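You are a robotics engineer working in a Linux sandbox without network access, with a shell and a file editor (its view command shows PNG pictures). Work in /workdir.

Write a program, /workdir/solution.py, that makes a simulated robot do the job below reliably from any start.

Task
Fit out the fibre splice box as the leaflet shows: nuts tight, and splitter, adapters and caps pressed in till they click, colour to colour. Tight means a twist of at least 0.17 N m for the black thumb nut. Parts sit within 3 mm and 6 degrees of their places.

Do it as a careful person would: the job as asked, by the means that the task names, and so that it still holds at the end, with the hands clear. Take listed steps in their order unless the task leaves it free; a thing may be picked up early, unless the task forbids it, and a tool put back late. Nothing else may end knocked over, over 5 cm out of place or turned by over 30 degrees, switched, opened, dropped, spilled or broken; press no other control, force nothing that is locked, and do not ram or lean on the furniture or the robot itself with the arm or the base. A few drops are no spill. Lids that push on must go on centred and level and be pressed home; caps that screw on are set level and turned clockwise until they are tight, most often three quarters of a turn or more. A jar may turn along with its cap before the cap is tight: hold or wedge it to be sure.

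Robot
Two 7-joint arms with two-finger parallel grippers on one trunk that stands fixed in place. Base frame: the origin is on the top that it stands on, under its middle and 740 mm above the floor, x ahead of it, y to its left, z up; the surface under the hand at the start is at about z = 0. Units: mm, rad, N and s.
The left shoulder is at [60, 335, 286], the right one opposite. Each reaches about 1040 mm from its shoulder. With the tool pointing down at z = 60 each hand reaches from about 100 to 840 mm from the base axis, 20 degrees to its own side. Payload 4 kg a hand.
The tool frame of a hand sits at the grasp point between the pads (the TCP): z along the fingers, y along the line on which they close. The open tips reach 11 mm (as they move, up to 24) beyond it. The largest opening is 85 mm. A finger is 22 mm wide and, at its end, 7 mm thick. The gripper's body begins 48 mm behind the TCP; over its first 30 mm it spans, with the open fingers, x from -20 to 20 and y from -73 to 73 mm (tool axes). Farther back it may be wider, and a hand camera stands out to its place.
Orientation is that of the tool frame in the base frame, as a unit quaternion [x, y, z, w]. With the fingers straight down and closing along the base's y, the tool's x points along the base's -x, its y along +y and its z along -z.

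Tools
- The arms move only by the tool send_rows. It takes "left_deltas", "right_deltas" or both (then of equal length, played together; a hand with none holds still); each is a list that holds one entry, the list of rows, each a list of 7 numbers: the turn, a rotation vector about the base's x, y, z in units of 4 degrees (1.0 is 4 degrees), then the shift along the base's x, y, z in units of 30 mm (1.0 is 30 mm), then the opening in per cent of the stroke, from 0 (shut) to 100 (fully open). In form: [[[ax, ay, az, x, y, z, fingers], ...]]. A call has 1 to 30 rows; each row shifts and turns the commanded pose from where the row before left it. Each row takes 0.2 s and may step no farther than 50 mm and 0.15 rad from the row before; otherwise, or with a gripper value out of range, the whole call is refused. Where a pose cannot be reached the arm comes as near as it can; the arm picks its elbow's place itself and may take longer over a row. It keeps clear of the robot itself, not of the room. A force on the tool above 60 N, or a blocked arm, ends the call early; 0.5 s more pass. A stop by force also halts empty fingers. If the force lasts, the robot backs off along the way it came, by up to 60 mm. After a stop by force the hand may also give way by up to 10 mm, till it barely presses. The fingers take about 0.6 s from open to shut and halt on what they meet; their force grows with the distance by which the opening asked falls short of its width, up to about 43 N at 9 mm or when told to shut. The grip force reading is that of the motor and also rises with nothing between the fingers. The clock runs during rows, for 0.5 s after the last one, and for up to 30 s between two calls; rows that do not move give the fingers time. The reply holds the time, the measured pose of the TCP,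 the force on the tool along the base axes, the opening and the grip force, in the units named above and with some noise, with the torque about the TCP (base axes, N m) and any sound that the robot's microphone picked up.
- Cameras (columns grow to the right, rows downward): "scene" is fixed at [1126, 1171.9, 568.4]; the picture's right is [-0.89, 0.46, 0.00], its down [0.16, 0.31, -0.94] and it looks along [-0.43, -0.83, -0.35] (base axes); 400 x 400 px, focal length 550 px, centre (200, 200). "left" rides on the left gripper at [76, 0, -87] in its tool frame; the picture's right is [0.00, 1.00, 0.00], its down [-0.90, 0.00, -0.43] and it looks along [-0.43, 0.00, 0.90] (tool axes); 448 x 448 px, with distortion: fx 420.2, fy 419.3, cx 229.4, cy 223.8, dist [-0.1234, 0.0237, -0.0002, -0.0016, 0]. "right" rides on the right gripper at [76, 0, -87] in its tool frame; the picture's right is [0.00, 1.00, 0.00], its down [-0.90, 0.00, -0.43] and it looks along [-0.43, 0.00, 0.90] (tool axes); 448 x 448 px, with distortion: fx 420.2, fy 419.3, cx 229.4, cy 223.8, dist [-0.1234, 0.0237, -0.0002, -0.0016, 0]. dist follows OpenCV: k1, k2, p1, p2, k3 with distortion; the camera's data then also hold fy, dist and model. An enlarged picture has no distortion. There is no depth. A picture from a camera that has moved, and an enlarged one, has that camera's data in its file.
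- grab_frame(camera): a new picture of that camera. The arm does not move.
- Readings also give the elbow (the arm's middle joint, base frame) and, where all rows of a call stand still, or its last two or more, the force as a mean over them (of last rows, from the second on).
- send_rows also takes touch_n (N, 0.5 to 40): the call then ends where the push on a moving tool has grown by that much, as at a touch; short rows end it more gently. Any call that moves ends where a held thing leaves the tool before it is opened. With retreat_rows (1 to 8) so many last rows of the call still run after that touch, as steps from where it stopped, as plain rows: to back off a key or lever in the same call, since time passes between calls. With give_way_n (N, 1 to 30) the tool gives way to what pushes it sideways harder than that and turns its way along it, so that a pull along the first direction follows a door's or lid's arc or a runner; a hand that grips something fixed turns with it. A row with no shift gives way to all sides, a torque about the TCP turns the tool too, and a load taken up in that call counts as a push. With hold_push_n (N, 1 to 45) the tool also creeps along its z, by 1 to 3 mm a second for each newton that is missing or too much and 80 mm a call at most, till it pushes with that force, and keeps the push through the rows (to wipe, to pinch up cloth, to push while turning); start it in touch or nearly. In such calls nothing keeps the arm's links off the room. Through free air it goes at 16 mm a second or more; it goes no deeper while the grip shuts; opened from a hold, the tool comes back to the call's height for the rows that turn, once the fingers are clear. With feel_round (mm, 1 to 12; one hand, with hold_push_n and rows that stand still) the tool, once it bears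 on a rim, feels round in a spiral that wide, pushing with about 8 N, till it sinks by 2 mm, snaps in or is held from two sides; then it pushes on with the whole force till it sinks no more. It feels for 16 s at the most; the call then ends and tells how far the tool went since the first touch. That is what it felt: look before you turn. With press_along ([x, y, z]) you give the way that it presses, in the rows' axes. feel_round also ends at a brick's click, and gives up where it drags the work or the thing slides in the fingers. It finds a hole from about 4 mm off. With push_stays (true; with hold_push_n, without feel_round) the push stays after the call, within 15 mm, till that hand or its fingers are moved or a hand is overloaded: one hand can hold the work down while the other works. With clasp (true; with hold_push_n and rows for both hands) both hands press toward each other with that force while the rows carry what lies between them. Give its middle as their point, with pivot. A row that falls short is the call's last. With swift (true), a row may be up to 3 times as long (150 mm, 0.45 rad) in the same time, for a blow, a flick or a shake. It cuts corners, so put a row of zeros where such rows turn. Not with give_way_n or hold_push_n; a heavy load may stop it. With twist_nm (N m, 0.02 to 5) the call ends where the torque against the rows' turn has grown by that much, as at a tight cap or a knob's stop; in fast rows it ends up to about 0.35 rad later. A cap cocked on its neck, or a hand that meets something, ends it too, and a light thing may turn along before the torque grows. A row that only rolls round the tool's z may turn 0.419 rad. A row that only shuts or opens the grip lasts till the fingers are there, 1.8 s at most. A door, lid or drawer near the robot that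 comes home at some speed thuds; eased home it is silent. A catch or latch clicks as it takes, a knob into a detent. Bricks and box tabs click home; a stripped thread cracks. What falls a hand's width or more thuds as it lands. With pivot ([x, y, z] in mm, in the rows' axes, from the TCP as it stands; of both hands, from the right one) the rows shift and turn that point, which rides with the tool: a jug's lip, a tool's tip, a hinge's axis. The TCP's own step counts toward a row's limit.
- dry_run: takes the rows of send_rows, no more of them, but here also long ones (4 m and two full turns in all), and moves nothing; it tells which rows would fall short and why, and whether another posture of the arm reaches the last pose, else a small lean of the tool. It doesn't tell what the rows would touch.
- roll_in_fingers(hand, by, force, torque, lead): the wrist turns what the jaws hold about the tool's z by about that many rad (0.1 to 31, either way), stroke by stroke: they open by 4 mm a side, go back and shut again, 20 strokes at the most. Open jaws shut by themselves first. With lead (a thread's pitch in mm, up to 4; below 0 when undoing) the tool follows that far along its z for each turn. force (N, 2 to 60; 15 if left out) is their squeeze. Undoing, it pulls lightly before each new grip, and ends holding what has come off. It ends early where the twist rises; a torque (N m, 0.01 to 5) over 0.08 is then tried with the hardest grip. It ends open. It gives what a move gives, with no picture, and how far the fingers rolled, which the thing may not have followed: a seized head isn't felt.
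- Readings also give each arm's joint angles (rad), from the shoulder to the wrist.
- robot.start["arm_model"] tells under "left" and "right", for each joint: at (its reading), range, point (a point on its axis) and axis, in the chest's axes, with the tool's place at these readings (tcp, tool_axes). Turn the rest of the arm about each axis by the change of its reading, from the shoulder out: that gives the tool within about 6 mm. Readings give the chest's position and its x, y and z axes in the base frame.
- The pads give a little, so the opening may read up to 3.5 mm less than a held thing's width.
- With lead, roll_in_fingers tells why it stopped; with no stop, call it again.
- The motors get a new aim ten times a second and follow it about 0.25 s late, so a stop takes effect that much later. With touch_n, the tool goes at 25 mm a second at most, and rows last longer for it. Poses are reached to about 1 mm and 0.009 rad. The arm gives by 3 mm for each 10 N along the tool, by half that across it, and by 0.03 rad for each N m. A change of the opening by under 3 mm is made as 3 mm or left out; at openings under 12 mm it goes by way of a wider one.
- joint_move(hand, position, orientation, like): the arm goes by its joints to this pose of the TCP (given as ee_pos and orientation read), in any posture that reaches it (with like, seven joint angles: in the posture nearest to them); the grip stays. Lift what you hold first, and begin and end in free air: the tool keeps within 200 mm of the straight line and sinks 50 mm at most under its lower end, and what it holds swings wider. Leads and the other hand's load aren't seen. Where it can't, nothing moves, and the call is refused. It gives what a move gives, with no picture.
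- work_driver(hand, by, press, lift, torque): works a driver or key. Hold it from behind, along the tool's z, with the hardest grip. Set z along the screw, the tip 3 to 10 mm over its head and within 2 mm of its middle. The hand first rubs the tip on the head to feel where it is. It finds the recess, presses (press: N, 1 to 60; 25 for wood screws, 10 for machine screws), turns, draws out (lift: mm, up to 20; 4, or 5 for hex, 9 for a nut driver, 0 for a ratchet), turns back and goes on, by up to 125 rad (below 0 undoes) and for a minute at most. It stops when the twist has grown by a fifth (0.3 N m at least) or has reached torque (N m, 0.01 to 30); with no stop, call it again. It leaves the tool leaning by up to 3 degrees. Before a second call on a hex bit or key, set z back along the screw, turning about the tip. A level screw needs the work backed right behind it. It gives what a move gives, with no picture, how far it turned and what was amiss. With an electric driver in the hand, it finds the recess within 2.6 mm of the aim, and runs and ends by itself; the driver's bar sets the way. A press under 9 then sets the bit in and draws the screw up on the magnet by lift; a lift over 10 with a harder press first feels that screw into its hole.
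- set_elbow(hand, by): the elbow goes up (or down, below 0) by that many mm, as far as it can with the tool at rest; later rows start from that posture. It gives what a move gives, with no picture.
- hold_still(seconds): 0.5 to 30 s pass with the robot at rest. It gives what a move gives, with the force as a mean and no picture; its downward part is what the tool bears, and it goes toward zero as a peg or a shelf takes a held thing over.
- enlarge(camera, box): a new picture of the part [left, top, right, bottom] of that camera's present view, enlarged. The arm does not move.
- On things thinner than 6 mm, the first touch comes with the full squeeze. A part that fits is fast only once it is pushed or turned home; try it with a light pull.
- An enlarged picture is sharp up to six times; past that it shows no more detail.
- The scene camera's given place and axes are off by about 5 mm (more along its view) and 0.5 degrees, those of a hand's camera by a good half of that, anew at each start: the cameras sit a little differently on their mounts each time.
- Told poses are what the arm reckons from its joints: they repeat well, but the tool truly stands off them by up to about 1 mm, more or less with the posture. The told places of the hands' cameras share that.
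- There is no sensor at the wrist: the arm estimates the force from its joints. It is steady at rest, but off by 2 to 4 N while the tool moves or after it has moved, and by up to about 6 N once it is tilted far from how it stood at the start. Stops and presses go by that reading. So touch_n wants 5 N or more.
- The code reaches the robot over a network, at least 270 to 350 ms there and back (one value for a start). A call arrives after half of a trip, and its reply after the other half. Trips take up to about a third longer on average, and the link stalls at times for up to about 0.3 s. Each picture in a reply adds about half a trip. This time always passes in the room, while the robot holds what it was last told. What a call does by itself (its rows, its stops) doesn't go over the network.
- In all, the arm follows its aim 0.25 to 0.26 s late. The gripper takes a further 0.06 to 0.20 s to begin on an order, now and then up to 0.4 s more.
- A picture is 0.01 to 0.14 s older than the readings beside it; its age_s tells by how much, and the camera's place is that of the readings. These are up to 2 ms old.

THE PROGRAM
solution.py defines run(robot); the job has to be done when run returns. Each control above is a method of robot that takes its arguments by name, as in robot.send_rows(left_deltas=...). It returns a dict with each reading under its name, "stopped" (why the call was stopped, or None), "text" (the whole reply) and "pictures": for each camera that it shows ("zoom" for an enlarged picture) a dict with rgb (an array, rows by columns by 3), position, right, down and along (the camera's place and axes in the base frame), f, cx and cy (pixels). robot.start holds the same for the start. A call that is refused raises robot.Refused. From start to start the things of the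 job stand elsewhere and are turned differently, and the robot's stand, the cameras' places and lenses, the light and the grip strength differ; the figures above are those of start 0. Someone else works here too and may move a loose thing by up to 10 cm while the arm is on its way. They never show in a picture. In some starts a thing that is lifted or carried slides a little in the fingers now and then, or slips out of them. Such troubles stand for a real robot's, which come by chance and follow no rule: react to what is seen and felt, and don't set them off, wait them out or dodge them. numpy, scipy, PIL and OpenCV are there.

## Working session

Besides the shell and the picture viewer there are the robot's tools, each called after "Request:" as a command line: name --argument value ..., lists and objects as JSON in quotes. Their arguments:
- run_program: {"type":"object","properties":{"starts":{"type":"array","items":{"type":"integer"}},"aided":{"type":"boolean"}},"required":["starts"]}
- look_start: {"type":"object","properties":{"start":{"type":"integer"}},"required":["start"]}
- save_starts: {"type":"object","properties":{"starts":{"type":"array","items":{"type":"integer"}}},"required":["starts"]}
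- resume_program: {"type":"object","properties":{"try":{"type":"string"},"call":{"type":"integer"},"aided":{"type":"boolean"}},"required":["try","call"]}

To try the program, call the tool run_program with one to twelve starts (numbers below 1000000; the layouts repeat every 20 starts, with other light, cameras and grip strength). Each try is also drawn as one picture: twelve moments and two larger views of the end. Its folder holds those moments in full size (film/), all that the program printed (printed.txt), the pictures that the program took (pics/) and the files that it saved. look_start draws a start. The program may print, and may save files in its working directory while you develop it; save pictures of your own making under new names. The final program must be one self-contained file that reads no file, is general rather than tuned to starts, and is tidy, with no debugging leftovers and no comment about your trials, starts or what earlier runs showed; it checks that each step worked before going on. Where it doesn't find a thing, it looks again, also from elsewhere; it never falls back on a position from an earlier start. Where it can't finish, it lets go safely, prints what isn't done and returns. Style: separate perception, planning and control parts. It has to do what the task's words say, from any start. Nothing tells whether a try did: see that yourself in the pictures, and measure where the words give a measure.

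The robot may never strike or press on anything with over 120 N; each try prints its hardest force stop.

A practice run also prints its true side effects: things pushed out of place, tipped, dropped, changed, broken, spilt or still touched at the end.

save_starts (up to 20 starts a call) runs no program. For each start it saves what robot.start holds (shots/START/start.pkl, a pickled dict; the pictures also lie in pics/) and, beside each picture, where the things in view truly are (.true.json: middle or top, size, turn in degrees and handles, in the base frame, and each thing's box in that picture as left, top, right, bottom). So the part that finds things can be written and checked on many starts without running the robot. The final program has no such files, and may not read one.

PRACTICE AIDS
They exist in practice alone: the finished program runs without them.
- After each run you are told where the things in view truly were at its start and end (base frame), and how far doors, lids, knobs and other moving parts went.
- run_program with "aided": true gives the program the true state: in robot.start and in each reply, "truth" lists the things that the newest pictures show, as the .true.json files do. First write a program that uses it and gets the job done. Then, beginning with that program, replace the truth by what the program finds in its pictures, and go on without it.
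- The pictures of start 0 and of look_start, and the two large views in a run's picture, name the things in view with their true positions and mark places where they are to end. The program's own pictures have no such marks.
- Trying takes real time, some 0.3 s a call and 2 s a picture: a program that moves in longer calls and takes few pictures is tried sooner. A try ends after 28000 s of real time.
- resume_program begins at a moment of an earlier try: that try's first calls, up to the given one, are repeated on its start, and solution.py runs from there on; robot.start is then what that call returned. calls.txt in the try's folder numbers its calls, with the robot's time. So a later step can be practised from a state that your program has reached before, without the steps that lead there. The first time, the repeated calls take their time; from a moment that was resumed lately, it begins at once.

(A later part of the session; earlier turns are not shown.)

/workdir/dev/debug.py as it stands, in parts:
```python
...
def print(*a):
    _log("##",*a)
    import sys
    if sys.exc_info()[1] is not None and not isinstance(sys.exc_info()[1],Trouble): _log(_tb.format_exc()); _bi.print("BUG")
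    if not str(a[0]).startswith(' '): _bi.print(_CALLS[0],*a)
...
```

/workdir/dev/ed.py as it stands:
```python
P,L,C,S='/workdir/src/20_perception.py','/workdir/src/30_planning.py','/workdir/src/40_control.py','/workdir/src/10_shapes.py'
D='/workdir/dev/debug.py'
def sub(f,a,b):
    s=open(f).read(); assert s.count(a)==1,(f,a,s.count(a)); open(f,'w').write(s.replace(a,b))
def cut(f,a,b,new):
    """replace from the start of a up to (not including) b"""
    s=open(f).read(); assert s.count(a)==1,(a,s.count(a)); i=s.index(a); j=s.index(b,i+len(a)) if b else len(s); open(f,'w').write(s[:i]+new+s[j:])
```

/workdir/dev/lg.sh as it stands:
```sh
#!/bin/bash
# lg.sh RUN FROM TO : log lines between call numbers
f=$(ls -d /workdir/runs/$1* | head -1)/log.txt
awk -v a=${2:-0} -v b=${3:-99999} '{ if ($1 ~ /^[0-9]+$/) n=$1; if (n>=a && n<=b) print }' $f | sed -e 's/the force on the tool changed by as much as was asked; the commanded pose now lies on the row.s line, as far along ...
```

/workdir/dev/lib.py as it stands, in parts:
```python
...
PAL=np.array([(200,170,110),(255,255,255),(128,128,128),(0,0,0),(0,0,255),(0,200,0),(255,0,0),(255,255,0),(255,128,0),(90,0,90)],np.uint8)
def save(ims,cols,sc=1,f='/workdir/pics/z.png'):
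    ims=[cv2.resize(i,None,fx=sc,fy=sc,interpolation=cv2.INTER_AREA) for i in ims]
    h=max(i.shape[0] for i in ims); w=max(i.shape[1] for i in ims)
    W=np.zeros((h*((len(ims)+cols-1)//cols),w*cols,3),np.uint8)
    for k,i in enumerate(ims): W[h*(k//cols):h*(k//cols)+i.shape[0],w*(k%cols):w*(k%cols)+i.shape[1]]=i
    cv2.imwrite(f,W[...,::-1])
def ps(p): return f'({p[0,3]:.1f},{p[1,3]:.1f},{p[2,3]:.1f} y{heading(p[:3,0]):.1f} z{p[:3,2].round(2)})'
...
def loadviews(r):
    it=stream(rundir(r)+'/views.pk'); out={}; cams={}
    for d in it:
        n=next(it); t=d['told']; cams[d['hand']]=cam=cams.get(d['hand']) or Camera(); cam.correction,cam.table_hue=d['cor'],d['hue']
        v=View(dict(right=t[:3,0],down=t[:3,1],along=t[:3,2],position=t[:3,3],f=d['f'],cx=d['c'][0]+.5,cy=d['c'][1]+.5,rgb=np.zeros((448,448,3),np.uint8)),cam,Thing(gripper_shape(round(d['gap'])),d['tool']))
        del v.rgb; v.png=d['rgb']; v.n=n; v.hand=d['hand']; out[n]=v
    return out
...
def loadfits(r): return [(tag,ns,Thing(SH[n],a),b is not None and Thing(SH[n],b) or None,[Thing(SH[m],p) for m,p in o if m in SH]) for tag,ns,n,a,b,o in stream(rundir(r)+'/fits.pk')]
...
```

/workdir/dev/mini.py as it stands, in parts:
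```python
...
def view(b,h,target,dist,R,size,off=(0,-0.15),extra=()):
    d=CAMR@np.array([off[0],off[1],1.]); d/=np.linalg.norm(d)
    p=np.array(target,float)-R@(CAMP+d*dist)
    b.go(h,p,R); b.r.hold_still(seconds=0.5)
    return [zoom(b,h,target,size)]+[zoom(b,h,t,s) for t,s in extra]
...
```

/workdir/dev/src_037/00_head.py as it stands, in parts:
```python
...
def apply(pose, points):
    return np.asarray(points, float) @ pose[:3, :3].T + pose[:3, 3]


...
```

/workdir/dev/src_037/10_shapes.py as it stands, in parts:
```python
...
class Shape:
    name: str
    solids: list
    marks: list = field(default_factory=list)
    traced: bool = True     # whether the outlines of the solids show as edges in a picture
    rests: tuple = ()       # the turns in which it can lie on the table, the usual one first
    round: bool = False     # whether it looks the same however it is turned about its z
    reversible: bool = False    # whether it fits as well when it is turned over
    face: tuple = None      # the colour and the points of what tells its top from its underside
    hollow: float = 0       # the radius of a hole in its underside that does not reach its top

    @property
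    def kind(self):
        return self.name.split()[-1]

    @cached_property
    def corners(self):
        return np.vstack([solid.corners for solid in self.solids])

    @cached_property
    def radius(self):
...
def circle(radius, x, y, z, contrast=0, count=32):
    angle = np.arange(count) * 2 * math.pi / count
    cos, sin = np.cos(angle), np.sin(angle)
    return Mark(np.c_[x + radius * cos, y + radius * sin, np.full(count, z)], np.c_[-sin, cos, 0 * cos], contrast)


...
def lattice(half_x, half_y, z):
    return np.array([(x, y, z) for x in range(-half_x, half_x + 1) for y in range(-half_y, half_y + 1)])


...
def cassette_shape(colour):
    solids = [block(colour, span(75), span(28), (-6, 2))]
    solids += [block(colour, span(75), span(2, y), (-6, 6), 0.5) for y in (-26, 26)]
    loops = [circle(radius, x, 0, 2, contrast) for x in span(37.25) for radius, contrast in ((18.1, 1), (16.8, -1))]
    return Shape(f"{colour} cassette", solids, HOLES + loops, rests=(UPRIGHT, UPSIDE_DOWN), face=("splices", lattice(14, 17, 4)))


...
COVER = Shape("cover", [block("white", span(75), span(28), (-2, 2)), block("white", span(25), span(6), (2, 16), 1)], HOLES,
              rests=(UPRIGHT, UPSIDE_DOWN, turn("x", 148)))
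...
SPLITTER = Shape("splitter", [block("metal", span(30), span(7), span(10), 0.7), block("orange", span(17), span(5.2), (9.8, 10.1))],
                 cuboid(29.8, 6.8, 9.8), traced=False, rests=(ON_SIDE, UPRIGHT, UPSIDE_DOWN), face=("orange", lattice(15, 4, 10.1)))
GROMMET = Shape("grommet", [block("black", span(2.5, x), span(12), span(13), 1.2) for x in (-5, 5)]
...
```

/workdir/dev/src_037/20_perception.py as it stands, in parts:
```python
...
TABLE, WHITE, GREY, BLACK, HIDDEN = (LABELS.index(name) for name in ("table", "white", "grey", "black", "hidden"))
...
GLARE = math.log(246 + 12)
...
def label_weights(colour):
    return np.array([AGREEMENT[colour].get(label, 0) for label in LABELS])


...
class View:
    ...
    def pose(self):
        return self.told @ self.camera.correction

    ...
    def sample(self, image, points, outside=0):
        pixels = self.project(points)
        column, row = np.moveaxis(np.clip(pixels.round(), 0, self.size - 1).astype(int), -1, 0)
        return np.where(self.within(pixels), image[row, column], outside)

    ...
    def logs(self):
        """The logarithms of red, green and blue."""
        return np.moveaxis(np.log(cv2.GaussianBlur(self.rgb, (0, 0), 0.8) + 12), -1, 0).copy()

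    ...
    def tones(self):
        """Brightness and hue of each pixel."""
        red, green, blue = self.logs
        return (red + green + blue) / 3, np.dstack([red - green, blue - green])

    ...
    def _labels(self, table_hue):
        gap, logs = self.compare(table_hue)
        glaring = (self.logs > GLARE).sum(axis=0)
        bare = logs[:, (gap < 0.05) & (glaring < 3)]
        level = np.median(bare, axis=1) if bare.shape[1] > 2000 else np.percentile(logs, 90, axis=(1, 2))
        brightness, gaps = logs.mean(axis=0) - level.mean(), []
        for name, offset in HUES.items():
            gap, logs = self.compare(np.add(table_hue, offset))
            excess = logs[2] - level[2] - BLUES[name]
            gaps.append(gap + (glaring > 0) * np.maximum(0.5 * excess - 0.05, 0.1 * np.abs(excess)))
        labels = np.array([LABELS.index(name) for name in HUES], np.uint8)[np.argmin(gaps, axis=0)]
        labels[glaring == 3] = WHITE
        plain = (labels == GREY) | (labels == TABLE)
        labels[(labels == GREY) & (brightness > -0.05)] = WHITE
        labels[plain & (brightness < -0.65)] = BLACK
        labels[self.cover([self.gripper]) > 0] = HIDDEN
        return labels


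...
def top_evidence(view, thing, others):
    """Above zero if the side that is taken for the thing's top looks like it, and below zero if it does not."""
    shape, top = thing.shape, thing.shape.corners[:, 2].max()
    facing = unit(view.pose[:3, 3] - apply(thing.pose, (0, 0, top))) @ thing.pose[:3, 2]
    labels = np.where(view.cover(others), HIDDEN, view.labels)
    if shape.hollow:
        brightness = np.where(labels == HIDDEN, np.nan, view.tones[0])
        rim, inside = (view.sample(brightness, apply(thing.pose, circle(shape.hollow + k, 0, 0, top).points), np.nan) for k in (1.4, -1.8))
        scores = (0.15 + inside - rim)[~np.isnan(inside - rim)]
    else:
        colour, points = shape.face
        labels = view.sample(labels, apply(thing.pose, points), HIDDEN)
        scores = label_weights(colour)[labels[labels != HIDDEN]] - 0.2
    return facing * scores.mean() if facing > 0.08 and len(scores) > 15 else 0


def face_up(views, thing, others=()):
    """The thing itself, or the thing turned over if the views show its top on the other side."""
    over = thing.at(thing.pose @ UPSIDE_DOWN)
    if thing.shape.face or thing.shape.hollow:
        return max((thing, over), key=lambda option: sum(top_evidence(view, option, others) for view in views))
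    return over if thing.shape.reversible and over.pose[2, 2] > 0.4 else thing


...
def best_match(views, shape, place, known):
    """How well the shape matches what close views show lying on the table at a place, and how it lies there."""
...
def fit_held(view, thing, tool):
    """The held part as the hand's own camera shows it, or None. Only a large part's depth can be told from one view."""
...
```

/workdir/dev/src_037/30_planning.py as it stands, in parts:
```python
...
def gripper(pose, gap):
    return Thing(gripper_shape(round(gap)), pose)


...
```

```bash
cd /workdir/dev; cat > e.py <<'E'
from ed import *
sub(S,'''    face: tuple = None      # the colour and the points of what tells its top from its underside
''','''    face: np.ndarray = None     # the points of what tells its top from its underside
''')
sub(S,'face=("splices", lattice(14, 17, 4))','face=lattice(14, 17, 4)')
sub(S,'face=("orange", lattice(15, 4, 10.1))','face=lattice(14, 4, 10.1)')
cut(P,'''    if shape.hollow:
        brightness''','''    return facing * scores''','''
    def shown(image, points):
        return view.sample(np.where(labels == HIDDEN, np.nan, image), apply(thing.pose, points), np.nan)

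    if shape.hollow:
        rim, inside = (shown(view.tones[0], circle(shape.hollow + k, 0, 0, top).points) for k in (1.4, -1.8))
        scores = 0.15 + inside - rim
    elif shape is SPLITTER:     # its sticker is of a warmer colour than the metal at its ends
        warmth, sticker = view.logs[0] - view.logs[2], shape.face[np.abs(shape.face[:, 0]) > 5]
        scores = shown(warmth, sticker) - shown(warmth, sticker + np.sign(sticker) * (13, 0, 0)) - 0.22
    else:
        scores = shown(label_weights("splices")[labels], shape.face) - 0.2
    scores = scores[~np.isnan(scores)]
''')
sub(P,"if thing.shape.face or thing.shape.hollow:","if thing.shape.hollow or thing.shape.face is not None:")
sub(P,'''    @property
    def labels(self):''','''    def sheen(self, white):
        """Those patches of a mask of sheer white that fade away at their rims, as no thing does."""
        numbers = cv2.connectedComponents(white.astype(np.uint8))[1]
        drops = (GLARE - cv2.erode(self.logs[2], np.ones((9, 9)))).ravel()
        sharp, rim = (np.bincount(numbers.ravel(), drops > least) for least in (0.06, 0))
        return white & (sharp < 0.3 * rim)[numbers]

    @property
    def labels(self):''')
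sub(P,'''        labels[glaring == 3] = WHITE
''','''        labels[glaring == 3] = WHITE
        labels[self.sheen(glaring == 3)] = TABLE
''')
E
python3 e.py; cat > t44.py <<'E'
from lib import *
V=loadviews('044_start243'); F=loadfits('044_start243'); ims=[];lab=[]
R=[n for n,v in V.items() if v.hand=='right']
for n in [R[0],R[3],R[4],324,672]+[ns[0] for tag,ns,a,b,o in F if a.shape is COVER and tag=='rec']:
    v=V[n]; ims.append(v.rgb.astype(np.uint8)); lab.append(PAL[v.labels])
save(ims+lab,len(ims),0.5)
for tag,ns,a,b,o in F:
    if a.shape in(SPLITTER,COVER) and ns:
        vs=[V[n] for n in ns]
        if tag=='rec': m,c=best_match(vs,a.shape,a.pose[:3,3],o); print(tag,ns,b and ps(b.pose),round(m,2),c and ps(c.pose))
        if tag=='held': c=fit_held(vs[0],a,vs[0].gripper.pose); print(tag,ns,b and ps(b.pose),c and ps(c.pose))
E
python3 t44.py; grep "^   stock" ../runs/044_start243/log.txt | grep -o "stock \[[^]]*\]\|'splitter', [^)]*" | tr '\n' ' '
```

```text
rec [155] (258.0,-343.4,1.0 y57.8 z[ 0. -0.  1.]) 0.82 (258.0,-343.4,1.0 y57.8 z[ 0. -0.  1.])
held [162] (257.9,-343.7,1.1 y57.7 z[ 0. -0.  1.]) (257.9,-343.7,1.1 y57.7 z[ 0. -0.  1.])
held [167] (439.0,-19.7,96.4 y89.7 z[-0.01 -0.    1.  ]) (439.0,-19.7,96.4 y89.7 z[-0.01  0.    1.  ])
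rec [274, 277] (567.9,258.8,6.3 y50.7 z[ 0.77 -0.63 -0.  ]) 0.71 (568.1,259.9,6.2 y50.3 z[ 0.77 -0.64  0.  ])
held [284] (567.9,259.5,6.5 y49.8 z[ 0.76 -0.65 -0.  ]) (567.9,259.6,6.6 y49.7 z[ 0.76 -0.65 -0.  ])
held [292] (550.0,319.3,110.8 y1.4 z[ 0.01 -0.71  0.71]) (550.1,318.9,110.2 y0.2 z[ 0.01 -0.71  0.71])
held [299] (549.6,319.0,110.8 y-179.9 z[-0.01  0.69 -0.72]) (549.6,319.1,110.8 y0.1 z[ 0.01 -0.69  0.72])
rec [317, 320] (491.0,-258.7,8.9 y0.4 z[-0. -0.  1.]) 0.52 (491.1,-258.7,8.9 y0.4 z[-0. -0.  1.])
rec [324, 327] None 0.38 (491.4,-258.6,9.1 y1.2 z[-0. -0.  1.])
held [334] (490.8,-257.8,7.7 y0.1 z[-0.01 -0.03  1.  ]) (490.8,-257.8,7.8 y0.1 z[-0.01 -0.03  1.  ])
held [338] (502.3,21.9,106.5 y89.2 z[-0.08 -0.01  1.  ]) (502.3,22.0,106.5 y89.3 z[-0.08 -0.01  1.  ])
rec [359, 362] (489.7,-260.0,9.8 y-178.9 z[ 0. -0.  1.]) 0.48 (489.6,-260.0,9.8 y-178.9 z[ 0. -0.  1.])
held [369] (489.7,-260.6,9.0 y-179.5 z[0.   0.04 1.  ]) (489.7,-260.6,9.1 y-179.5 z[0.   0.04 1.  ])
held [373] (502.9,18.6,106.2 y-89.7 z[-0. -0. -1.]) (502.9,18.6,106.2 y90.3 z[0. 0. 1.])
rec [532, 535] None 0 None
rec [583, 586] None 0 None
rec [628, 631] (489.9,-260.6,9.5 y-0.6 z[0. 0. 1.]) 0.52 (489.9,-260.6,9.5 y-0.6 z[0. 0. 1.])
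rec [635, 638] (489.8,-259.9,9.6 y-179.1 z[ 0. -0.  1.]) 0.47 (489.8,-259.9,9.6 y-179.1 z[ 0. -0.  1.])
held [645] (489.4,-260.6,8.9 y180.0 z[-0.    0.04  1.  ]) (489.4,-260.6,8.9 y180.0 z[-0.    0.04  1.  ])
held [649] (502.3,18.5,107.0 y-90.2 z[ 0.  0. -1.]) (502.3,18.5,107.0 y89.8 z[-0. -0.  1.])
rec [672, 675] None 0.51 (470.3,-260.5,9.6 y0.9 z[-0.  0.  1.])
stock [7, 10, 13, 16, 19, 25, 28, 31, 34, 37] 'splitter', [568.0, 259.0, 7.0] stock [388, 391, 394, 400, 403, 406] 'splitter', [296.0, -42.0, 10.0] stock [419, 422, 425] 'splitter', [140.0, -256.0, 7.0] stock [443, 446] stock [461, 464, 467, 470, 473, 479, 482, 485, 488, 491] 'splitter', [89.0, -341.0, 7.0] stock [507, 510, 513, 519, 522, 525] 'splitter', [298.0, -40.0, 7.0] stock [543, 546, 549] 'splitter', [166.0, -248.0, 7.0] stock [557, 564] 'splitter', [413.0, -259.0, 7.0] stock [594, 597, 600, 603, 606, 612, 615, 618, 621, 624] 'splitter', [490.0, -261.0, 10.0] 
```

View /workdir/pics/z.png

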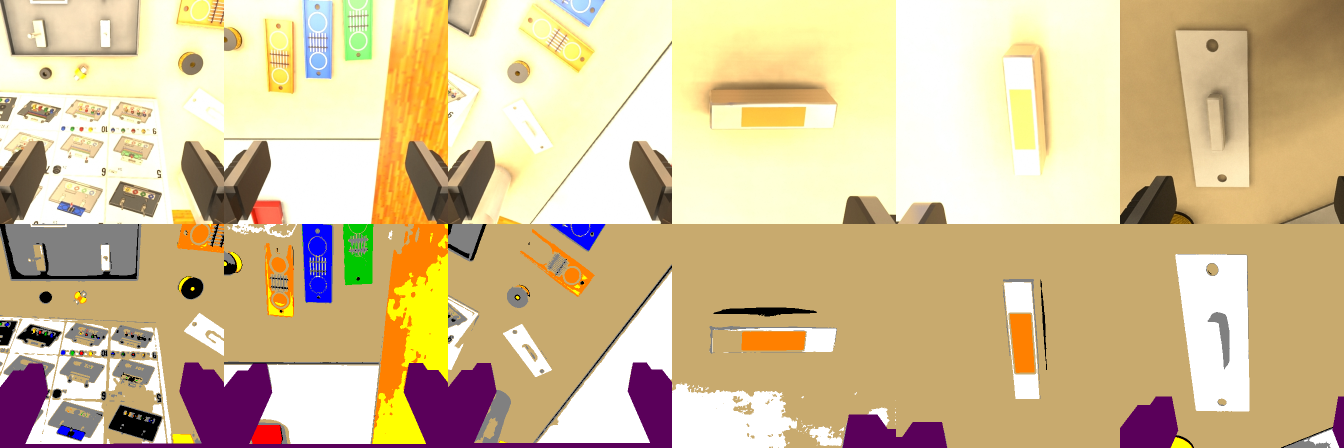

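```bash
cd /workdir/dev; cat > e.py <<'E'
from ed import *
cut(P,'''    def sheen(self, white):''','''    @property
    def labels(self):''','''    def sheen(self, white, table):
        """Those patches of sheer white that fade into the table at their rims, as no thing does."""
        numbers, near = cv2.connectedComponents(white.astype(np.uint8))[1], np.ones((9, 9))
        drops = GLARE - cv2.erode(self.logs[2], near)
        soft = (drops < 0.06) & (cv2.dilate(table.astype(np.uint8), near) > 0)
        fading, rims = (np.bincount(numbers.ravel(), mask.ravel()) for mask in (soft, drops > 0))
        return white & (fading > 0.6 * rims)[numbers]

''')
sub(P,"self.sheen(glaring == 3)]","self.sheen(glaring == 3, labels == TABLE)]")
E
python3 e.py; python3 t44.py | grep "^rec"; R="028_start18[1245] 029_start20[12]"; TAGS="rec held is_on_seat" python3 t43.py 330 $R;  TAGS="rec is_on_seat" python3 t43.py 230 $R
```

```text
rec [155] (258.0,-343.4,1.0 y57.8 z[ 0. -0.  1.]) 0.82 (258.0,-343.4,1.0 y57.8 z[ 0. -0.  1.])
rec [274, 277] (567.9,258.8,6.3 y50.7 z[ 0.77 -0.63 -0.  ]) 0.71 (568.1,259.9,6.2 y50.3 z[ 0.77 -0.64  0.  ])
rec [317, 320] (491.0,-258.7,8.9 y0.4 z[-0. -0.  1.]) 0.52 (491.1,-258.7,8.9 y0.4 z[-0. -0.  1.])
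rec [324, 327] None 0.38 (491.4,-258.6,9.1 y1.2 z[-0. -0.  1.])
rec [359, 362] (489.7,-260.0,9.8 y-178.9 z[ 0. -0.  1.]) 0.48 (489.6,-260.0,9.8 y-178.9 z[ 0. -0.  1.])
rec [532, 535] None 0 None
rec [583, 586] None 0 None
rec [628, 631] (489.9,-260.6,9.5 y-0.6 z[0. 0. 1.]) 0.52 (489.9,-260.6,9.5 y-0.6 z[0. 0. 1.])
rec [635, 638] (489.8,-259.9,9.6 y-179.1 z[ 0. -0.  1.]) 0.47 (489.8,-259.9,9.6 y-179.1 z[ 0. -0.  1.])
rec [672, 675] None 0.51 (470.3,-260.5,9.6 y0.9 z[-0.  0.  1.])
LEVEL 330.0 {'held': 285, 'held BAD': 5, 'is_on_seat': 102, 'is_on_seat BAD': 4, 'rec': 122, 'rec BAD': 1}
202/81 held blue cassette 1.3 0; 184/559 held red adapter None; 182/380 held splitter 2.2 2; 185/307 held splitter 1.2 0; 201/302 held splitter 1.3 1; 184/99 is_o blue cassette no; 182/159 is_o green cassette no; 181/393 is_o splitter no; 201/316 is_o splitter no; 181/299 rec splitter None
LEVEL 230.0 {'is_on_seat': 102, 'is_on_seat BAD': 2, 'rec': 122}
184/99 is_o blue cassette no; 182/159 is_o green cassette no
```

```bash
cd /workdir/dev; TAGS="rec held is_on_seat" python3 t43.py 0 044_start1 028
```

```text
LEVEL 0.0 {'held': 1012, 'held BAD': 2, 'is_on_seat': 388, 'is_on_seat BAD': 21, 'rec': 426}
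190/394 held blue adapter None; 098/357 held splitter 1.3 0; 045/670 is_o blue cap no; 045/670 is_o blue cap no; 064/98 is_o blue cassette no; 184/99 is_o blue cassette no; 016/180 is_o cover no; 079/187 is_o cover no; 098/715 is_o green adapter no; 098/715 is_o green adapter no; 098/715 is_o green adapter no; 180/148 is_o green cassette no; 182/159 is_o green cassette no; 098/426 is_o grommet no; 098/578 is_o grommet no; 098/115 is_o orange cassette no; 102/175 is_o orange cassette no; 186/330 is_o splitter no; 186/330 is_o splitter no; 045/201 is_o thumb nut no; 045/201 is_o thumb nut no; 045/201 is_o thumb nut no; 045/201 is_o thumb nut no
```

```bash
cd /workdir/dev; TAGS=held SRC=/workdir/dev/src_036 python3 t43.py 0 028_start190; W=200 ./lg.sh 044_start1098 505 600 | grep -v "  err\|dry" | cut -c1-200 | head -90
```

```text
LEVEL 0.0 {'held': 47, 'held BAD': 1}
190/394 held blue adapter None
505 1180s r 2  [513.5, 38.4, 66.3] F [-1.2, -0.5, -0.6] gap 23.9 34.3
506 1181s r 14 {'touch_n': 8} [513.4, 38.3, 62.2] F [-1.3, -1.0, 1.1] gap 23.9 33.7 stopped in row 5: TOUCH
507 1183s r 13 {'touch_n': 12.0} [514.5, 37.6, 62.3] F [-1.4, -1.7, 0.5] gap 23.9 33.2 stopped in row 5: TOUCH
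508 1185s r 4  [514.6, 37.3, 124.9] F [-0.5, -0.3, 1.0] gap 23.9 34.5
510 1187s r 3  [514.8, 37.2, 125.0] F [-0.6, -0.4, 0.9] gap 23.9 33.9
   held 511 [-0.8  0.3  0.1] [-0.1  0.7 -0. ] moved 0.8 0.7 (514.7,37.6,95.5 y-97.9 z[ 0.   -0.01  1.  ]) 
     fit measure_box 512 [ 0.2 -0.3  0.2] [ 0. -0. -0.] support 0.68 
513 1190s r 4  [514.6, 38.3, 66.8] F [-2.1, -0.4, 1.7] gap 23.9 33.6
514 1192s r 15 {'touch_n': 8} [515.5, 38.0, 62.3] F [-1.5, -0.5, 2.2] gap 23.9 33.7 stopped in row 6: TOUCH
515 1194s r 13 {'touch_n': 12.0} [514.8, 38.0, 62.2] F [-0.3, 0.3, 1.6] gap 23.9 33.8 stopped in row 5: TOUCH
516 1195s r 2  [516.0, 37.9, 66.5] F [-0.8, 0.2, 0.6] gap 23.9 33.8
517 1197s r 14 {'touch_n': 8} [516.2, 37.8, 62.4] F [-1.2, -0.3, 0.9] gap 23.9 33.7 stopped in row 6: TOUCH
518 1199s r 13 {'touch_n': 12.0} [514.9, 38.1, 62.4] F [-1.3, -0.2, 1.0] gap 23.9 33.3 stopped in row 5: TOUCH
519 1200s r 2  [513.3, 38.0, 66.4] F [-1.8, -0.2, 0.6] gap 23.9 33.4
520 1202s r 14 {'touch_n': 8} [514.3, 39.0, 62.3] F [-2.4, -0.1, 1.4] gap 23.9 34.4 stopped in row 6: TOUCH
521 1204s r 13 {'touch_n': 12.0} [514.9, 37.6, 62.4] F [-1.4, -0.1, 0.8] gap 23.9 33.3 stopped in row 6: TOUCH
522 1205s r 2  [514.9, 39.0, 66.1] F [-0.3, -1.1, 1.6] gap 23.9 33.7
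523 1207s r 14 {'touch_n': 8} [515.2, 39.4, 62.5] F [-0.5, 0.4, 1.5] gap 23.9 34.4 stopped in row 6: TOUCH
524 1209s r 13 {'touch_n': 12.0} [514.3, 38.3, 62.2] F [-1.1, 0.2, 2.1] gap 23.9 33.9 stopped in row 5: TOUCH
525 1210s r 2  [515.1, 37.2, 66.8] F [-1.0, 0.4, 1.2] gap 23.9 33.3
526 1212s r 15 {'touch_n': 8} [514.6, 36.9, 62.4] F [-0.9, 0.7, 0.9] gap 23.9 33.6 stopped in row 6: TOUCH
527 1214s r 13 {'touch_n': 12.0} [515.2, 37.9, 62.3] F [-1.6, 0.0, 1.5] gap 23.9 33.6 stopped in row 5: TOUCH
528 1215s r 2  [515.7, 39.0, 66.3] F [-0.9, 0.1, 1.2] gap 23.9 33.8
529 1217s r 14 {'touch_n': 8} [515.9, 38.5, 62.2] F [-1.4, 0.1, 2.6] gap 23.9 33.7 stopped in row 5: TOUCH
530 1219s r 13 {'touch_n': 12.0} [515.4, 38.5, 62.2] F [-1.6, -0.2, 2.0] gap 23.9 34.1 stopped in row 5: TOUCH
531 1220s r 2  [513.7, 36.8, 66.4] F [-0.7, -0.6, 0.8] gap 23.9 34.7
532 1222s r 14 {'touch_n': 8} [514.1, 37.3, 62.2] F [-1.2, 0.5, 1.7] gap 23.9 34.3 stopped in row 6: TOUCH
533 1224s r 13 {'touch_n': 12.0} [514.3, 37.5, 62.2] F [-0.4, 0.2, 1.2] gap 23.9 33.7 stopped in row 4: TOUCH
534 1225s r 2  [515.8, 37.4, 66.4] F [-1.9, -0.8, 0.9] gap 23.9 33.9
535 1227s r 14 {'touch_n': 8} [515.9, 36.5, 62.3] F [-1.0, -0.2, 2.1] gap 23.9 33.3 stopped in row 6: TOUCH
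536 1229s r 13 {'touch_n': 12.0} [515.0, 38.4, 62.2] F [-2.4, -1.2, 2.2] gap 23.9 33.2 stopped in row 5: TOUCH
537 1230s r 2  [513.5, 38.8, 66.9] F [-2.2, -2.0, 0.5] gap 23.9 33.4
538 1232s r 15 {'touch_n': 8} [514.4, 39.1, 62.2] F [0.1, -0.2, 0.7] gap 23.9 33.7 stopped in row 6: TOUCH
539 1234s r 13 {'touch_n': 12.0} [514.2, 38.6, 62.3] F [-1.5, 0.3, 1.6] gap 23.9 33.6 stopped in row 5: TOUCH
540 1236s r 4  [514.5, 37.8, 125.0] F [-1.4, 0.3, 1.0] gap 23.9 34.0
## Trying again: the grommet does not go in.
543 1243s r 27  [468.8, -299.2, 97.2] F [-0.6, -0.5, -0.7] gap 23.9 34.2
544 1244s r 3  [469.7, -300.6, 62.4] F [-0.2, -1.0, 1.5] gap 23.9 33.8
545 1247s r 11 {'touch_n': 6} [470.7, -300.0, 42.0] F [-1.7, -1.1, 1.7] gap 23.9 33.6 stopped in row 11: TOUCH
546 1248s r 1  [470.7, -299.9, 41.9] F [-1.6, -0.9, 1.2] gap 36.1 0.1
548 1250s r 4  [470.7, -299.2, 96.9] F [-2.1, 0.6, -0.2] gap 36.1 0.0
551 1256s r 23  [470.5, -479.7, 319.0] F [-1.7, 0.7, 1.5] gap 36.1 0.1
553 1260s l 11  [420.2, 119.5, 339.2] F [1.1, 0.5, 1.0] gap 85.1 0.1
556 1264s l 11  [520.1, -0.1, 339.6] F [1.0, 1.0, -0.2] gap 85.1 0.1
559 1268s l 11  [559.3, 400.2, 339.8] F [1.5, 0.5, -0.4] gap 85.1 0.1
563 1270s l 5  [469.2, 479.6, 319.3] F [2.3, -0.2, 1.1] gap 85.1 0.1
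565 1274s r 11  [420.0, -119.4, 340.2] F [-0.5, -1.7, 0.2] gap 85.1 0.0
568 1278s r 11  [520.3, -0.6, 340.3] F [-1.3, 0.1, 0.9] gap 85.1 0.0
571 1282s r 11  [559.2, -400.0, 340.3] F [-0.6, -0.4, 1.2] gap 85.1 0.0
   stock [554, 557, 560, 566, 569, 572] 9 [('yellow cap', [614.0, 181.0, 8.0]), ('grommet', [471.0, -301.0, 13.0]), ('green cap', [594.0, 271.0, 8.0]), ('blue cap', [336.0, 247.0, 8.0]), ('yellow adap
575 1292s r 5  [469.8, -479.9, 320.1] F [-0.7, -0.8, 0.3] gap 85.1 0.0
577 1296s l 13  [515.0, 41.7, 124.7] F [1.3, 1.4, 0.9] gap 27.6 0.0
     fit measure_box 578 [-0.2 -2.1  0.1] [-0.  -0.  -0.4] support 0.85 
     fit is_on_seat 578 [ 0.1 -0.3 -0.2] [ 0.1 -0.  -0.3] support 0.25 like 0.39
581 1300s l 13  [469.9, 480.0, 320.6] F [2.0, 1.3, 0.3] gap 27.6 0.1
584 1304s r 12  [462.2, -334.2, 114.9] F [-0.9, 0.2, 0.3] gap 85.1 0.1
587 1307s r 4  [480.5, -266.2, 115.5] F [-1.7, -0.7, 0.9] gap 85.1 0.1
   recognise [585, 588] grommet [ 471.1 -300.7   12.9] (470.6,-299.9,12.4 y75.4 z[ 0. -0.  1.]) 
   pick right  w 15 play 14 cost 0.0 (470.6,-299.9,30.0 y-14.6 z[-0.  0. -1.])
591 1311s r 4  [470.7, -299.9, 79.2] F [-1.5, 0.0, 0.1] gap 28.8 0.1
592 1312s r 2  [470.3, -299.8, 58.0] F [-1.2, -0.3, 1.3] gap 28.8 0.0
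593 1315s r 8 {'touch_n': 8} [470.6, -300.1, 30.0] F [-2.2, -0.1, 0.7] gap 28.8 0.1
594 1316s r 1  [470.5, -300.2, 30.0] F [-2.5, 0.3, 0.9] gap 14.7 34.3
   held 595 [-0.4  0.2 -0. ] [ 0.3 -0.5 -0. ] moved 0.4 0.6 (470.2,-300.0,12.4 y75.4 z[ 0.01 -0.01  1.  ]) 
596 1318s r 4  [470.8, -299.9, 85.5] F [-1.8, -1.3, 0.1] gap 14.7 33.9
598 1325s r 27  [516.0, 39.8, 125.1] F [-1.3, 0.1, 1.3] gap 14.7 33.5
   held 599 [ 0.1 -0.2 -0. ] [ 0.1 -0.9  0. ] moved 0.3 0.9 (516.0,40.1,107.5 y81.4 z[ 0.02 -0.    1.  ]) 
     fit measure_box 600 [0.4 2.1 0. ] [-0.  -0.   0.3] support 0.78 
```

```bash
cd /workdir/dev; W=200 ./lg.sh 044_start1098 410 482 | grep -v "  err\|dry" | grep "##\|recog\|fallen\|pick\|held\|gap 2[34]" | cut -c1-200 | head -30; sed -n '/^class Grip/,/^def roomy_opening/p' ../src/30_planning.py; grep -n -A4 "^GROMMET" ../src/10_shapes.py
```

```text
   recognise [408, 411] grommet [360.6 348.   12.9] (359.4,347.9,12.6 y29.1 z[ 0. -0.  1.]) 
   pick left  w 15 play 14 cost 0.0 (359.4,347.8,30.1 y-60.9 z[-0.  0. -1.])
   held 418 [ 0.1 -0.5  0.2] [ 0.2 -1.8  0. ] moved 0.6 1.8 (360.0,348.0,12.4 y29.1 z[ 0.01 -0.03  1.  ]) 
421 1054s l 27  [470.1, 126.7, 113.2] F [0.8, 1.0, 0.2] gap 0.0 27.5 stopped in row 19: the held thing left the tool; the commanded pose is now the measured one
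## Trying again: the grommet left the fingers.
   recognise [439, 442] grommet [474.5 228.5   7.5] (473.7,227.6,7.0 y-13.0 z[-0.8  -0.59  0.  ]) 
   recognise [446, 449] grommet [473.7 227.6   7. ] (473.8,227.6,7.2 y149.3 z[-0.8  -0.59 -0.  ]) 
   pick left  w 24 play 14 cost 0.0 (482.6,234.1,26.4 y36.4 z[ 0. -0. -1.])
455 1094s l 1  [482.8, 233.9, 26.3] F [0.9, 0.1, 0.7] gap 23.9 33.8
   held 456 [-0.   1.   0.3] [0.1 0.5 0. ] moved 1.0 0.5 (474.3,226.8,6.8 y-142.4 z[-0.8  -0.59 -0.01]) 
457 1097s l 4  [483.2, 234.2, 81.4] F [1.1, 1.1, 1.5] gap 23.9 33.9
459 1100s l 10  [487.3, 240.0, 104.4] F [1.4, 0.7, -0.4] gap 23.9 33.8
460 1102s l 6  [489.6, 242.0, 115.7] F [0.1, 0.4, 0.9] gap 23.9 34.7
   held 464 [-0.2 -0.2  0.1] [-0.1 -1.   0. ] moved 0.3 1.0 (490.2,220.2,110.0 y90.2 z[-0.   -0.69  0.72]) 
468 1116s r 1  [489.1, 201.8, 131.9] F [-4.2, -0.2, 0.7] gap 23.9 33.7
   held 471 [-0.  -0.2  0.2] [-0.  -1.2  0. ] moved 0.3 1.2 (489.5,221.9,110.7 y90.3 z[-0.   -0.71  0.71]) 
477 1131s r 8  [496.5, 159.9, 130.5] F [-3.9, -1.3, 0.8] gap 23.9 33.9
478 1136s r 22  [516.0, 39.1, 125.8] F [-1.8, 1.7, 0.6] gap 23.9 33.9
   held 479 [ 0.1 -0.   0.3] [-0.1 -0.2 -0. ] moved 0.3 0.2 (515.8,40.2,96.4 y-98.4 z[-0.  0.  1.]) 
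481 1139s r 4  [515.2, 37.9, 67.5] F [-0.9, 0.0, 1.4] gap 23.9 33.5
482 1141s r 15 {'touch_n': 8} [514.1, 37.5, 62.5] F [-1.1, -0.3, 0.9] gap 23.9 33.9 stopped in row 6: TOUCH
class Grip:
    tool: np.ndarray    # the tool's pose in the part's frame
    width: float
    cost: float = 0.0
    may_lean: bool = True
    makeshift: bool = False     # whether it will only do for carrying the part to a better place

    def lets_in(self, shape):
        """Whether the fingers point the way that the part goes into the box. A nut has to be on their very axis."""
        if self.makeshift:
            return False
        if shape is NUT:
            return self.tool[2, 2] < -0.999 and math.hypot(*self.tool[:2, 3]) < 1.8
        return self.tool[2, 2] < -0.97

    def turned(self, pose):
        return replace(self, tool=pose @ self.tool)

    def variants(self):
        """The grip leant about its closing line, with the finger tips no deeper than before, or set off along the pads."""
        tip = finger_reach(self.width)
        for degrees in (0, 10, -10, 20, -20, 30, -30, 40, -40) if self.may_lean else (0,):
            lean = shift(0, 0, tip - 11 * abs(math.sin(math.radians(degrees)))) @ turn("y", degrees) @ shift(0, 0, -tip)
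            yield replace(self, tool=self.tool @ lean, cost=self.cost + abs(degrees) / 8)
        for aside in (4, -4):
            yield replace(self, tool=self.tool @ shift(aside, 0, 0), cost=self.cost + 4)


X, Y, Z = np.eye(3)


def pinch(width, closing, approach, depth, middle=(0, 0, 0), cost=0.0, may_lean=True):
    """The two grips whose finger tips reach `depth` past `middle`, with the camera on either side."""
    origin = middle + approach * (depth - finger_reach(width))
    return [Grip(frame(np.c_[np.cross(y, approach), y, approach], origin), width, cost, may_lean) for y in (closing, -closing)]


def side_pinches(width, depth, pad_end):
    """Grips on a round part that lies on its side: one that leaves its top to the other hand, and a plain one."""
    return pinch(width, X, -Y, depth, Z * (pad_end - 11), may_lean=False) + pinch(width, X, -Y, depth, cost=0.5)


def either_side(grips):
    return grips + [grip.turned(turn("z", 180)) for grip in grips]


def cassette_grips():
    return [grip for offset in (0, -15, 15, -30, 30) for approach in (-Z, Z)
            for grip in pinch(56, Y, approach, 4, X * offset, abs(offset) / 15)]


GRIPS = {
    "cassette": cassette_grips(),
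    "cover": pinch(12, Y, -Z, -3.5) + pinch(50, X, -Z, -3.5, cost=2) + pinch(56, Y, Z, 8),
    "nut": pinch(24, Y, -Z, 4.5) + pinch(24, Y, -Z, -0.5, cost=2) + side_pinches(24, 8, -1.5),
    "drum": pinch(44, Y, -Z, 11) + pinch(44, Y, -Z, -2, cost=3) + side_pinches(44, 12, -1),
    "splitter": pinch(60, X, -Z, 1.5) + pinch(14, Y, -Z, 1.5, cost=1) + pinch(14, Y, Z, 7)
                + either_side(pinch(20, Z, Y, 4.5) + pinch(60, X, Y, 4.5, cost=2)),
    "grommet": pinch(15, X, -Z, 7) + pinch(24, Y, -Z, -4.5, cost=1.5) + pinch(15, X, -Z, -3, cost=1.5)
               + either_side(pinch(24, Y, X, 5, Z * -11, may_lean=False) + pinch(15, X, Y, 8, Z * -11, may_lean=False)),
    "adapter": pinch(14, Y, -Z, -6.8, may_lean=False) + pinch(24.5, Y, -Z, 4, cost=2) + pinch(16, Y, Z, -6.8) + side_pinches(24.5, 8, 4.5)
               + pinch(35, Z, -Y, 4, cost=4),
    "cap": pinch(21, Y, -Z, 5.5) + pinch(21, Y, -Z, -0.5, cost=2) + pinch(21, Y, Z, -1.5) + side_pinches(21, 7, -1.5),
}


def spins(shape, step=15):
    """The turns about its z that leave a part looking the same."""
    return [turn("z", degrees) for degrees in range(0, 360, step if shape.round else 180)]


def grips_along(shape, direction, least_cosine):
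    """The shape's grips whose fingers point about this way in its frame."""
    grips = []
    for grip in GRIPS[shape.kind]:
        if shape.round and abs(grip.tool[2, 2]) > 0.9:
            grips += [grip.turned(turn("z", degrees)) for degrees in range(0, 180, 15)]
        elif shape.round:
            grips.append(grip.turned(turn("z", heading(direction) - heading(grip.tool[:3, 2]))))
        else:
            grips.append(grip)
    return [grip for grip in grips if grip.tool[:3, 2] @ direction > least_cosine]


def makeshift_grips(shape, down):
    """Grips on any two opposite sides of a part, even with a corner of the pads, for when it lies awkwardly."""
    part, grips = Room([Thing(shape, np.eye(4))]), []
    for closing in [Z] + [turn("z", degrees)[:3, 0] for degrees in range(0, 180, 15 if shape.round else 90)]:
        steepest = unit(down - closing * (closing @ down))
        pieces = {round(np.ptp(piece.corners @ closing)): piece.corners for piece in [*shape.solids, shape]}
        for (width, corners), lean in itertools.product(pieces.items(), (0, 15, -15, 30, -30, 45, -45)):
            axes = frame(np.c_[np.cross(closing, steepest), closing, steepest]) @ turn("y", lean)
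            slant, corners = angle_between(axes[:3, 2], down), apply(inverse(axes), corners)
            if not 10 < width < 70 or slant > 50:
                continue
            side = corners[corners[:, 1] > corners[:, 1].max() - 0.3]
            middle = np.array([side[:, 0].mean(), corners[:, 1].max() - width / 2, side[:, 2].mean()])
            half = np.ptp(side[:, 0]) / 2
            for aside in np.linspace(-1, 1, 5 + 2 * int(half / 12)) * (half + 8 - min(half, 4)):
                places = middle + np.linspace(0, 1, 15)[:, None, None] * (side - middle)
                top = places[np.abs(places[..., 0] - middle[0] - aside) < 9][:, 2].min()
                for depth in (7, 3.5):
                    tool = axes @ shift(middle[0] + aside, middle[1], top + depth - finger_reach(width))
                    if part.clearance(gripper(tool, width + 2), 1) > 0:
                        cost = slant / 12 + 3 * abs(aside) / (half + 8) + (depth < 5)
                        grips += [Grip(tool @ turn("z", degrees), width, cost, makeshift=True) for degrees in (0, 180)]
    return grips


def roomy_opening(room, tool, width, plays=(14, 10, 7, 4.5)):
224:GROMMET = Shape("grommet", [block("black", span(2.5, x), span(12), span(13), 1.2) for x in (-5, 5)]
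225-                + [block("black", span(2.6), span(7.4), span(13), 1)],
226-                [circle(radius, side, 0, 7.7, contrast, 20).turned(turn("y", 90 * side))
227-                 for side in (-1, 1) for radius, contrast in ((6, 1), (3.8, -1))], rests=(UPRIGHT, ON_END, ON_SIDE), reversible=True)
228-RACK = Shape("rack", [block("white", span(110), span(17), (0, 4))]
```

```bash
cd /workdir; sed -n '1,32p;/^def roomy_opening/,/^def way_out/p' src/30_planning.py; sed -n '160,198p' src/10_shapes.py; grep -l "grommet does not go in" runs/*/printed.txt; grep -B3 "pick .* w 24 " runs/0{28,29,30,44}*/log.txt | grep "recognise.*grommet" | cut -c1-150
```

```text
# ======================================================================================
# Planning
# ======================================================================================

@dataclass(eq=False)
class Step:
    """One part of the leaflet: where it goes in the box, and how it is fixed there."""
    shape: Shape
    seat: np.ndarray    # the part's pose in the box's frame
    entry: float        # how far above its seat the part first meets the box
    fixing: str = "lay"     # "lay", "press" or "screw"
    tight: float = 0    # how far above its seat it stops until it is pressed or screwed

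    @property
    def inside(self):
        """The height above its seat below which the part has surely found its way in."""
        return self.tight + np.clip(0.6 * (self.entry - self.tight), 2, 3.5)


def leaflet():
    steps = [Step(CASSETTES[colour], shift(*STACK, z), STUD_TOP + 6 - z) for colour, z in (("blue", 26), ("orange", 38), ("green", 50))]
    steps += [Step(COVER, shift(*STACK, 58), 13)]
    steps += [Step(NUT, shift(*stud, 67), 9, "screw", 6.5) for stud in STUDS]
    steps += [Step(DRUM, shift(*PEG, FLOOR + 13), 18), Step(SPLITTER, shift(*CRADLE, FLOOR + 10), 5, "press", 1)]
    steps += [Step(GROMMET, shift(*notch, FLOOR + 13), 14) for notch in NOTCHES]
    steps += [Step(ADAPTERS[colour], shift(*port, PANEL_TOP + 6), 12, "press", 5) for colour, port in PORTS.items()]
    return steps + [Step(CAPS[colour], shift(*port, PANEL_TOP + 20.5), 10.5, "press", 1.5) for colour, port in PORTS.items()]


# ---- What an arm can reach ----

def roomy_opening(room, tool, width, plays=(14, 10, 7, 4.5)):
    """The opening at which the fingers best go round a part, and a cost for how tight that is."""
    best = (width + plays[-1], math.inf)
    if lowest(gripper(tool, width)) > 1.2 and room.clearance(gripper(tool, width), 1) > 0.3:
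        for play in plays:
            clearance = min(room.clearance(gripper(pose, width + play), 8) for pose in (tool, backed(tool, 25)))
            cost = 3 / min(clearance, play / 2 - 1) - 0.5 if clearance > 0.3 else math.inf
            if cost < best[1]:
                best = (width + play, cost)
            if clearance >= play / 2 - 1:
                break
    return best


LOOK_BACK = 85      # how far the hand stands back from a grip to look at the part
NEAR = 50           # how far back it starts to go straight in
LIFT = 55           # how far a part is first lifted
LOOK_HEIGHT = 125   # the TCP's height for a look at the box


def placings(reach, room, seat, shape, grip):
    """The tool poses that put the held part on its seat, with their costs, the best first."""
    found = []
    for spin in spins(shape) if grip.lets_in(shape) else ():
        tool = seat @ spin @ grip.tool
        strain = reach.strain(tool) + reach.strain(at_height(tool, LOOK_HEIGHT))
        if strain < math.inf:
            found.append((strain + 0.1 * abs(reach.joints(tool)[-1]), tool))
    found.sort(key=lambda option: option[0])
    return ((cost, tool) for cost, tool in found if roomy_opening(room, tool, grip.width, (8,))[1] < 4)


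def handover_grips(shape, grip):
    """The grips that the other hand can take on a held part, the best first."""
    giver = Room([gripper(grip.tool, grip.width)])
    found = []
    for other in () if grip.makeshift else GRIPS[shape.kind]:
        for option in [other.turned(spin) for spin in spins(shape, 90)[:2]] if shape.round else [other]:
            if option.tool[2, 2] < min(grip.tool[2, 2], 0) - 0.7:
                clearance = min(giver.clearance(gripper(backed(option.tool, back), option.width + 10), 2) for back in (0, 20, 50))
                crossed = abs(option.tool[:3, 1] @ grip.tool[:3, 1]) < 0.5
                if clearance > 0.8:
                    found.append((option.cost + crossed + option.tool[:3, 0] @ -grip.tool[:3, 2] * 0.5, option))
    return [option for _, option in sorted(found, key=lambda pair: pair[0])]


def handover_poses(giver, taker, room, places, grip, other):
    """Poses of the part in which one arm can hand it to the other."""
    across, down = unit(grip.tool[:3, 2] - other.tool[:3, 2]), grip.tool[:3, 2] + other.tool[:3, 2]
    opposed = np.linalg.norm(down) < 0.3
    down = -grip.tool[:3, 0] if opposed else unit(down)
    axes = frame(np.c_[np.cross(-giver.side * across, -down), -giver.side * across, -down])
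    turns = [(0, pitch) for pitch in (90, -90, 45, -45)] if opposed else [(0, 0), (20, 0), (-20, 0), (0, -20)]
    for place, (yaw, pitch) in itertools.product(places, turns):
        pose = shift(*place) @ shift(0, 0, 70 * opposed) @ turn("z", yaw) @ turn("y", pitch) @ inverse(axes)
        tools = [(reach, backed(pose @ hold.tool, back)) for reach, hold in ((giver, grip), (taker, other)) for back in (0, LOOK_BACK)]
        if all(reach.strain(tool) < 0.8 for reach, tool in tools) and \
                all(min(room.clearance(gripper(tool, 70)), lowest(gripper(tool, 70))) >= 15 for _, tool in tools):
            yield pose


@dataclass(eq=False)
class Pick:
    hand: str
    grip: Grip
    tool: np.ndarray
    opening: float

    def resembles(self, other, degrees):
        turned = np.linalg.norm(untwist(inverse(self.tool) @ other.tool)[3:])
        return self.hand == other.hand and distance(self.tool, other.tool) < 20 and turned < math.radians(degrees)


def picks(thing, seat, reaches, room, poses):
    """The ways to pick a part up, the best first. `poses` tells where the hands are."""
    down = thing.pose[:3, :3].T @ -Z
    proper = [grip for plain in grips_along(thing.shape, down, 0.8) for grip in plain.variants()]
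    yield from ranked_picks(proper, thing, seat, reaches, room, poses)
    yield from ranked_picks(makeshift_grips(thing.shape, down), thing, seat, reaches, room, poses)


def ranked_picks(grips, thing, seat, reaches, room, poses):
    """Puts the grips in order. What takes long to work out is added to a grip's cost only once it is in the lead."""
    queue = []
    for grip in grips:
        tool = thing.pose @ grip.tool
        rise = max(0, max(lowest(thing), 0) + 2 - lowest(gripper(tool, grip.width)))
        tool = raised(tool, rise)
        for hand, reach in reaches.items():
            cost = grip.cost + reach.strain(tool) + reach.strain(backed(tool, LOOK_BACK)) + rise * grip.makeshift
            cost += angle_between(poses[hand][:3, 0], tool[:3, 0]) / 360 + reach.crossing(tool)
            if cost < math.inf:
                queue.append((cost, len(queue), False, Pick(hand, replace(grip, tool=inverse(thing.pose) @ tool), tool, 0)))
    heapq.heapify(queue)
    while queue:
        cost, number, rated, pick = heapq.heappop(queue)
        if rated:
            yield pick
            continue
        pick.opening, tightness = roomy_opening(room, pick.tool, pick.grip.width)
        if tightness + reaches[pick.hand].strain(backed(pick.tool, NEAR)) < math.inf:
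            if not pick.grip.makeshift and not any(placings(reaches[pick.hand], room, seat, thing.shape, pick.grip)):
                cost += 2 if handover_grips(thing.shape, pick.grip) else 5
            heapq.heappush(queue, (cost + tightness, number, True, pick))


def way_out(room, carried):
    return middle - half, middle + half


UPRIGHT, UPSIDE_DOWN, ON_SIDE, ON_END = np.eye(4), turn("y", 180), turn("x", 90), turn("y", 90)

# Places in the box, whose origin is the middle of its underside and whose x runs along its length.
PORTS = {"blue": (-72, -64), "green": (-24, -64), "red": (24, -64), "yellow": (72, -64)}
FLOOR = 6
PANEL_TOP = 26
STUDS = ((-64, 52), (64, 52))
STUD_TOP = 69
STACK = (0, 52)
PEG = (-60, -12)
CRADLE = (40, -12)
NOTCHES = ((-128, -20), (128, -20))
HOLES = [circle(4.8, x, 0, 2, count=20) for x, _ in STUDS]


def box_shape():
    solids = [block("floor", span(130), span(95), (0, FLOOR)), block("white", span(94), (-84, -44), (4, PANEL_TOP)),
              block("white", span(34.2, CRADLE[0]), span(11.2, CRADLE[1]), (4, 11)),
              block("floor", span(30.3, CRADLE[0]), span(7.3, CRADLE[1]), (10, 11)), cylinder("metal", 5, 4, 24, 1.5, PEG)]
    marks = [rectangle(130, 95, 0, 0, 18.8, -1, 8), rectangle(94, 20, 0, -64, PANEL_TOP, 1, 8),
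             rectangle(34.15, 11.11, *CRADLE, 11, 1), rectangle(30.28, 7.27, *CRADLE, 11, -1), circle(3.54, *PEG, 24, 1, 12)]
    for side, stud, notch in zip((-1, 1), STUDS, NOTCHES):
        solids += [block("grey", span(130), span(2, 93 * side), (0, 20), 1.2),
                   block("grey", span(2, notch[0]), (-95, notch[1] - 8), (0, 20), 1.2),
                   block("grey", span(2, notch[0]), (notch[1] + 8, 95), (0, 20), 1.2),
                   block("metal", span(9, stud[0]), span(24, stud[1]), (4, 20)), cylinder("metal", 4, 20, STUD_TOP, 1, stud)]
        marks += [circle(3.03, *stud, STUD_TOP, 1, 12), rectangle(8.64, 23.62, *stud, 20, 1, 7)]
    for colour, port in PORTS.items():
        solids += [cylinder(paint, radius, PANEL_TOP - 1, PANEL_TOP, 0.1, port) for paint, radius in ((colour, 16.4), ("black", 8.4))]
        marks += [circle(16.42, *port, PANEL_TOP), circle(8.43, *port, PANEL_TOP, -1, 16)]
    return Shape("box", solids, marks, traced=False)


def cassette_shape(colour):
    solids = [block(colour, span(75), span(28), (-6, 2))]
    solids += [block(colour, span(75), span(2, y), (-6, 6), 0.5) for y in (-26, 26)]
runs/020_start56/printed.txt
runs/025_start78/printed.txt
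runs/027_start168/printed.txt
runs/029_start197/printed.txt
runs/030_start226/printed.txt
runs/030_start235/printed.txt
runs/036_start244/printed.txt
runs/044_start1098/printed.txt
runs/028_start180/log.txt-   recognise [362, 365] grommet [373.  197.1  13. ] (372.6,197.4,12.7 y168.8 z[-0.  0.  1.]) 
runs/028_start183/log.txt-   recognise [350, 353] grommet [592.  288.1   7.5] (591.5,288.5,6.8 y-58.1 z[-0.88  0.48 -0.  ]) 
runs/029_start196/log.txt-   recognise [348, 351] grommet [322.8 182.4  13.1] (322.5,182.0,12.5 y64.2 z[0. 0. 1.]) 
runs/029_start197/log.txt-   recognise [331, 334] grommet [272.7 228.7  12.9] (272.4,229.3,12.2 y159.7 z[-0.  0.  1.]) 
runs/030_start220/log.txt-   recognise [415, 418] grommet [372.8 197.2  12.9] (372.7,197.2,12.8 y168.8 z[-0.  0.  1.]) [('TRUE', [373.0, 197.0, 13.0],
runs/030_start226/log.txt-   recognise [858, 861] grommet [ 472.2 -315.     7.5] (471.6,-314.9,6.6 y128.2 z[-0.32  0.95  0.  ]) [('TRUE', [471.0, -316
runs/030_start238/log.txt-   recognise [626, 629] grommet [ 470.  -300.     7.5] (470.4,-298.5,7.0 y-22.9 z[1. 0. 0.]) [('TRUE', [470.0, -299.0, 8.0],
runs/030_start239/log.txt-   recognise [619, 622] grommet [599.3  95.5  12.9] (599.5,94.8,12.6 y123.4 z[-0.  0.  1.]) [('TRUE', [598.0, 95.0, 13.0], 1
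runs/044_start1016/log.txt-   recognise [385, 388] grommet [322.5 180.8  13. ] (323.4,181.7,11.6 y64.5 z[-0.  0.  1.]) 
runs/044_start1098/log.txt-   recognise [446, 449] grommet [473.7 227.6   7. ] (473.8,227.6,7.2 y149.3 z[-0.8  -0.59 -0.  ]) 
```

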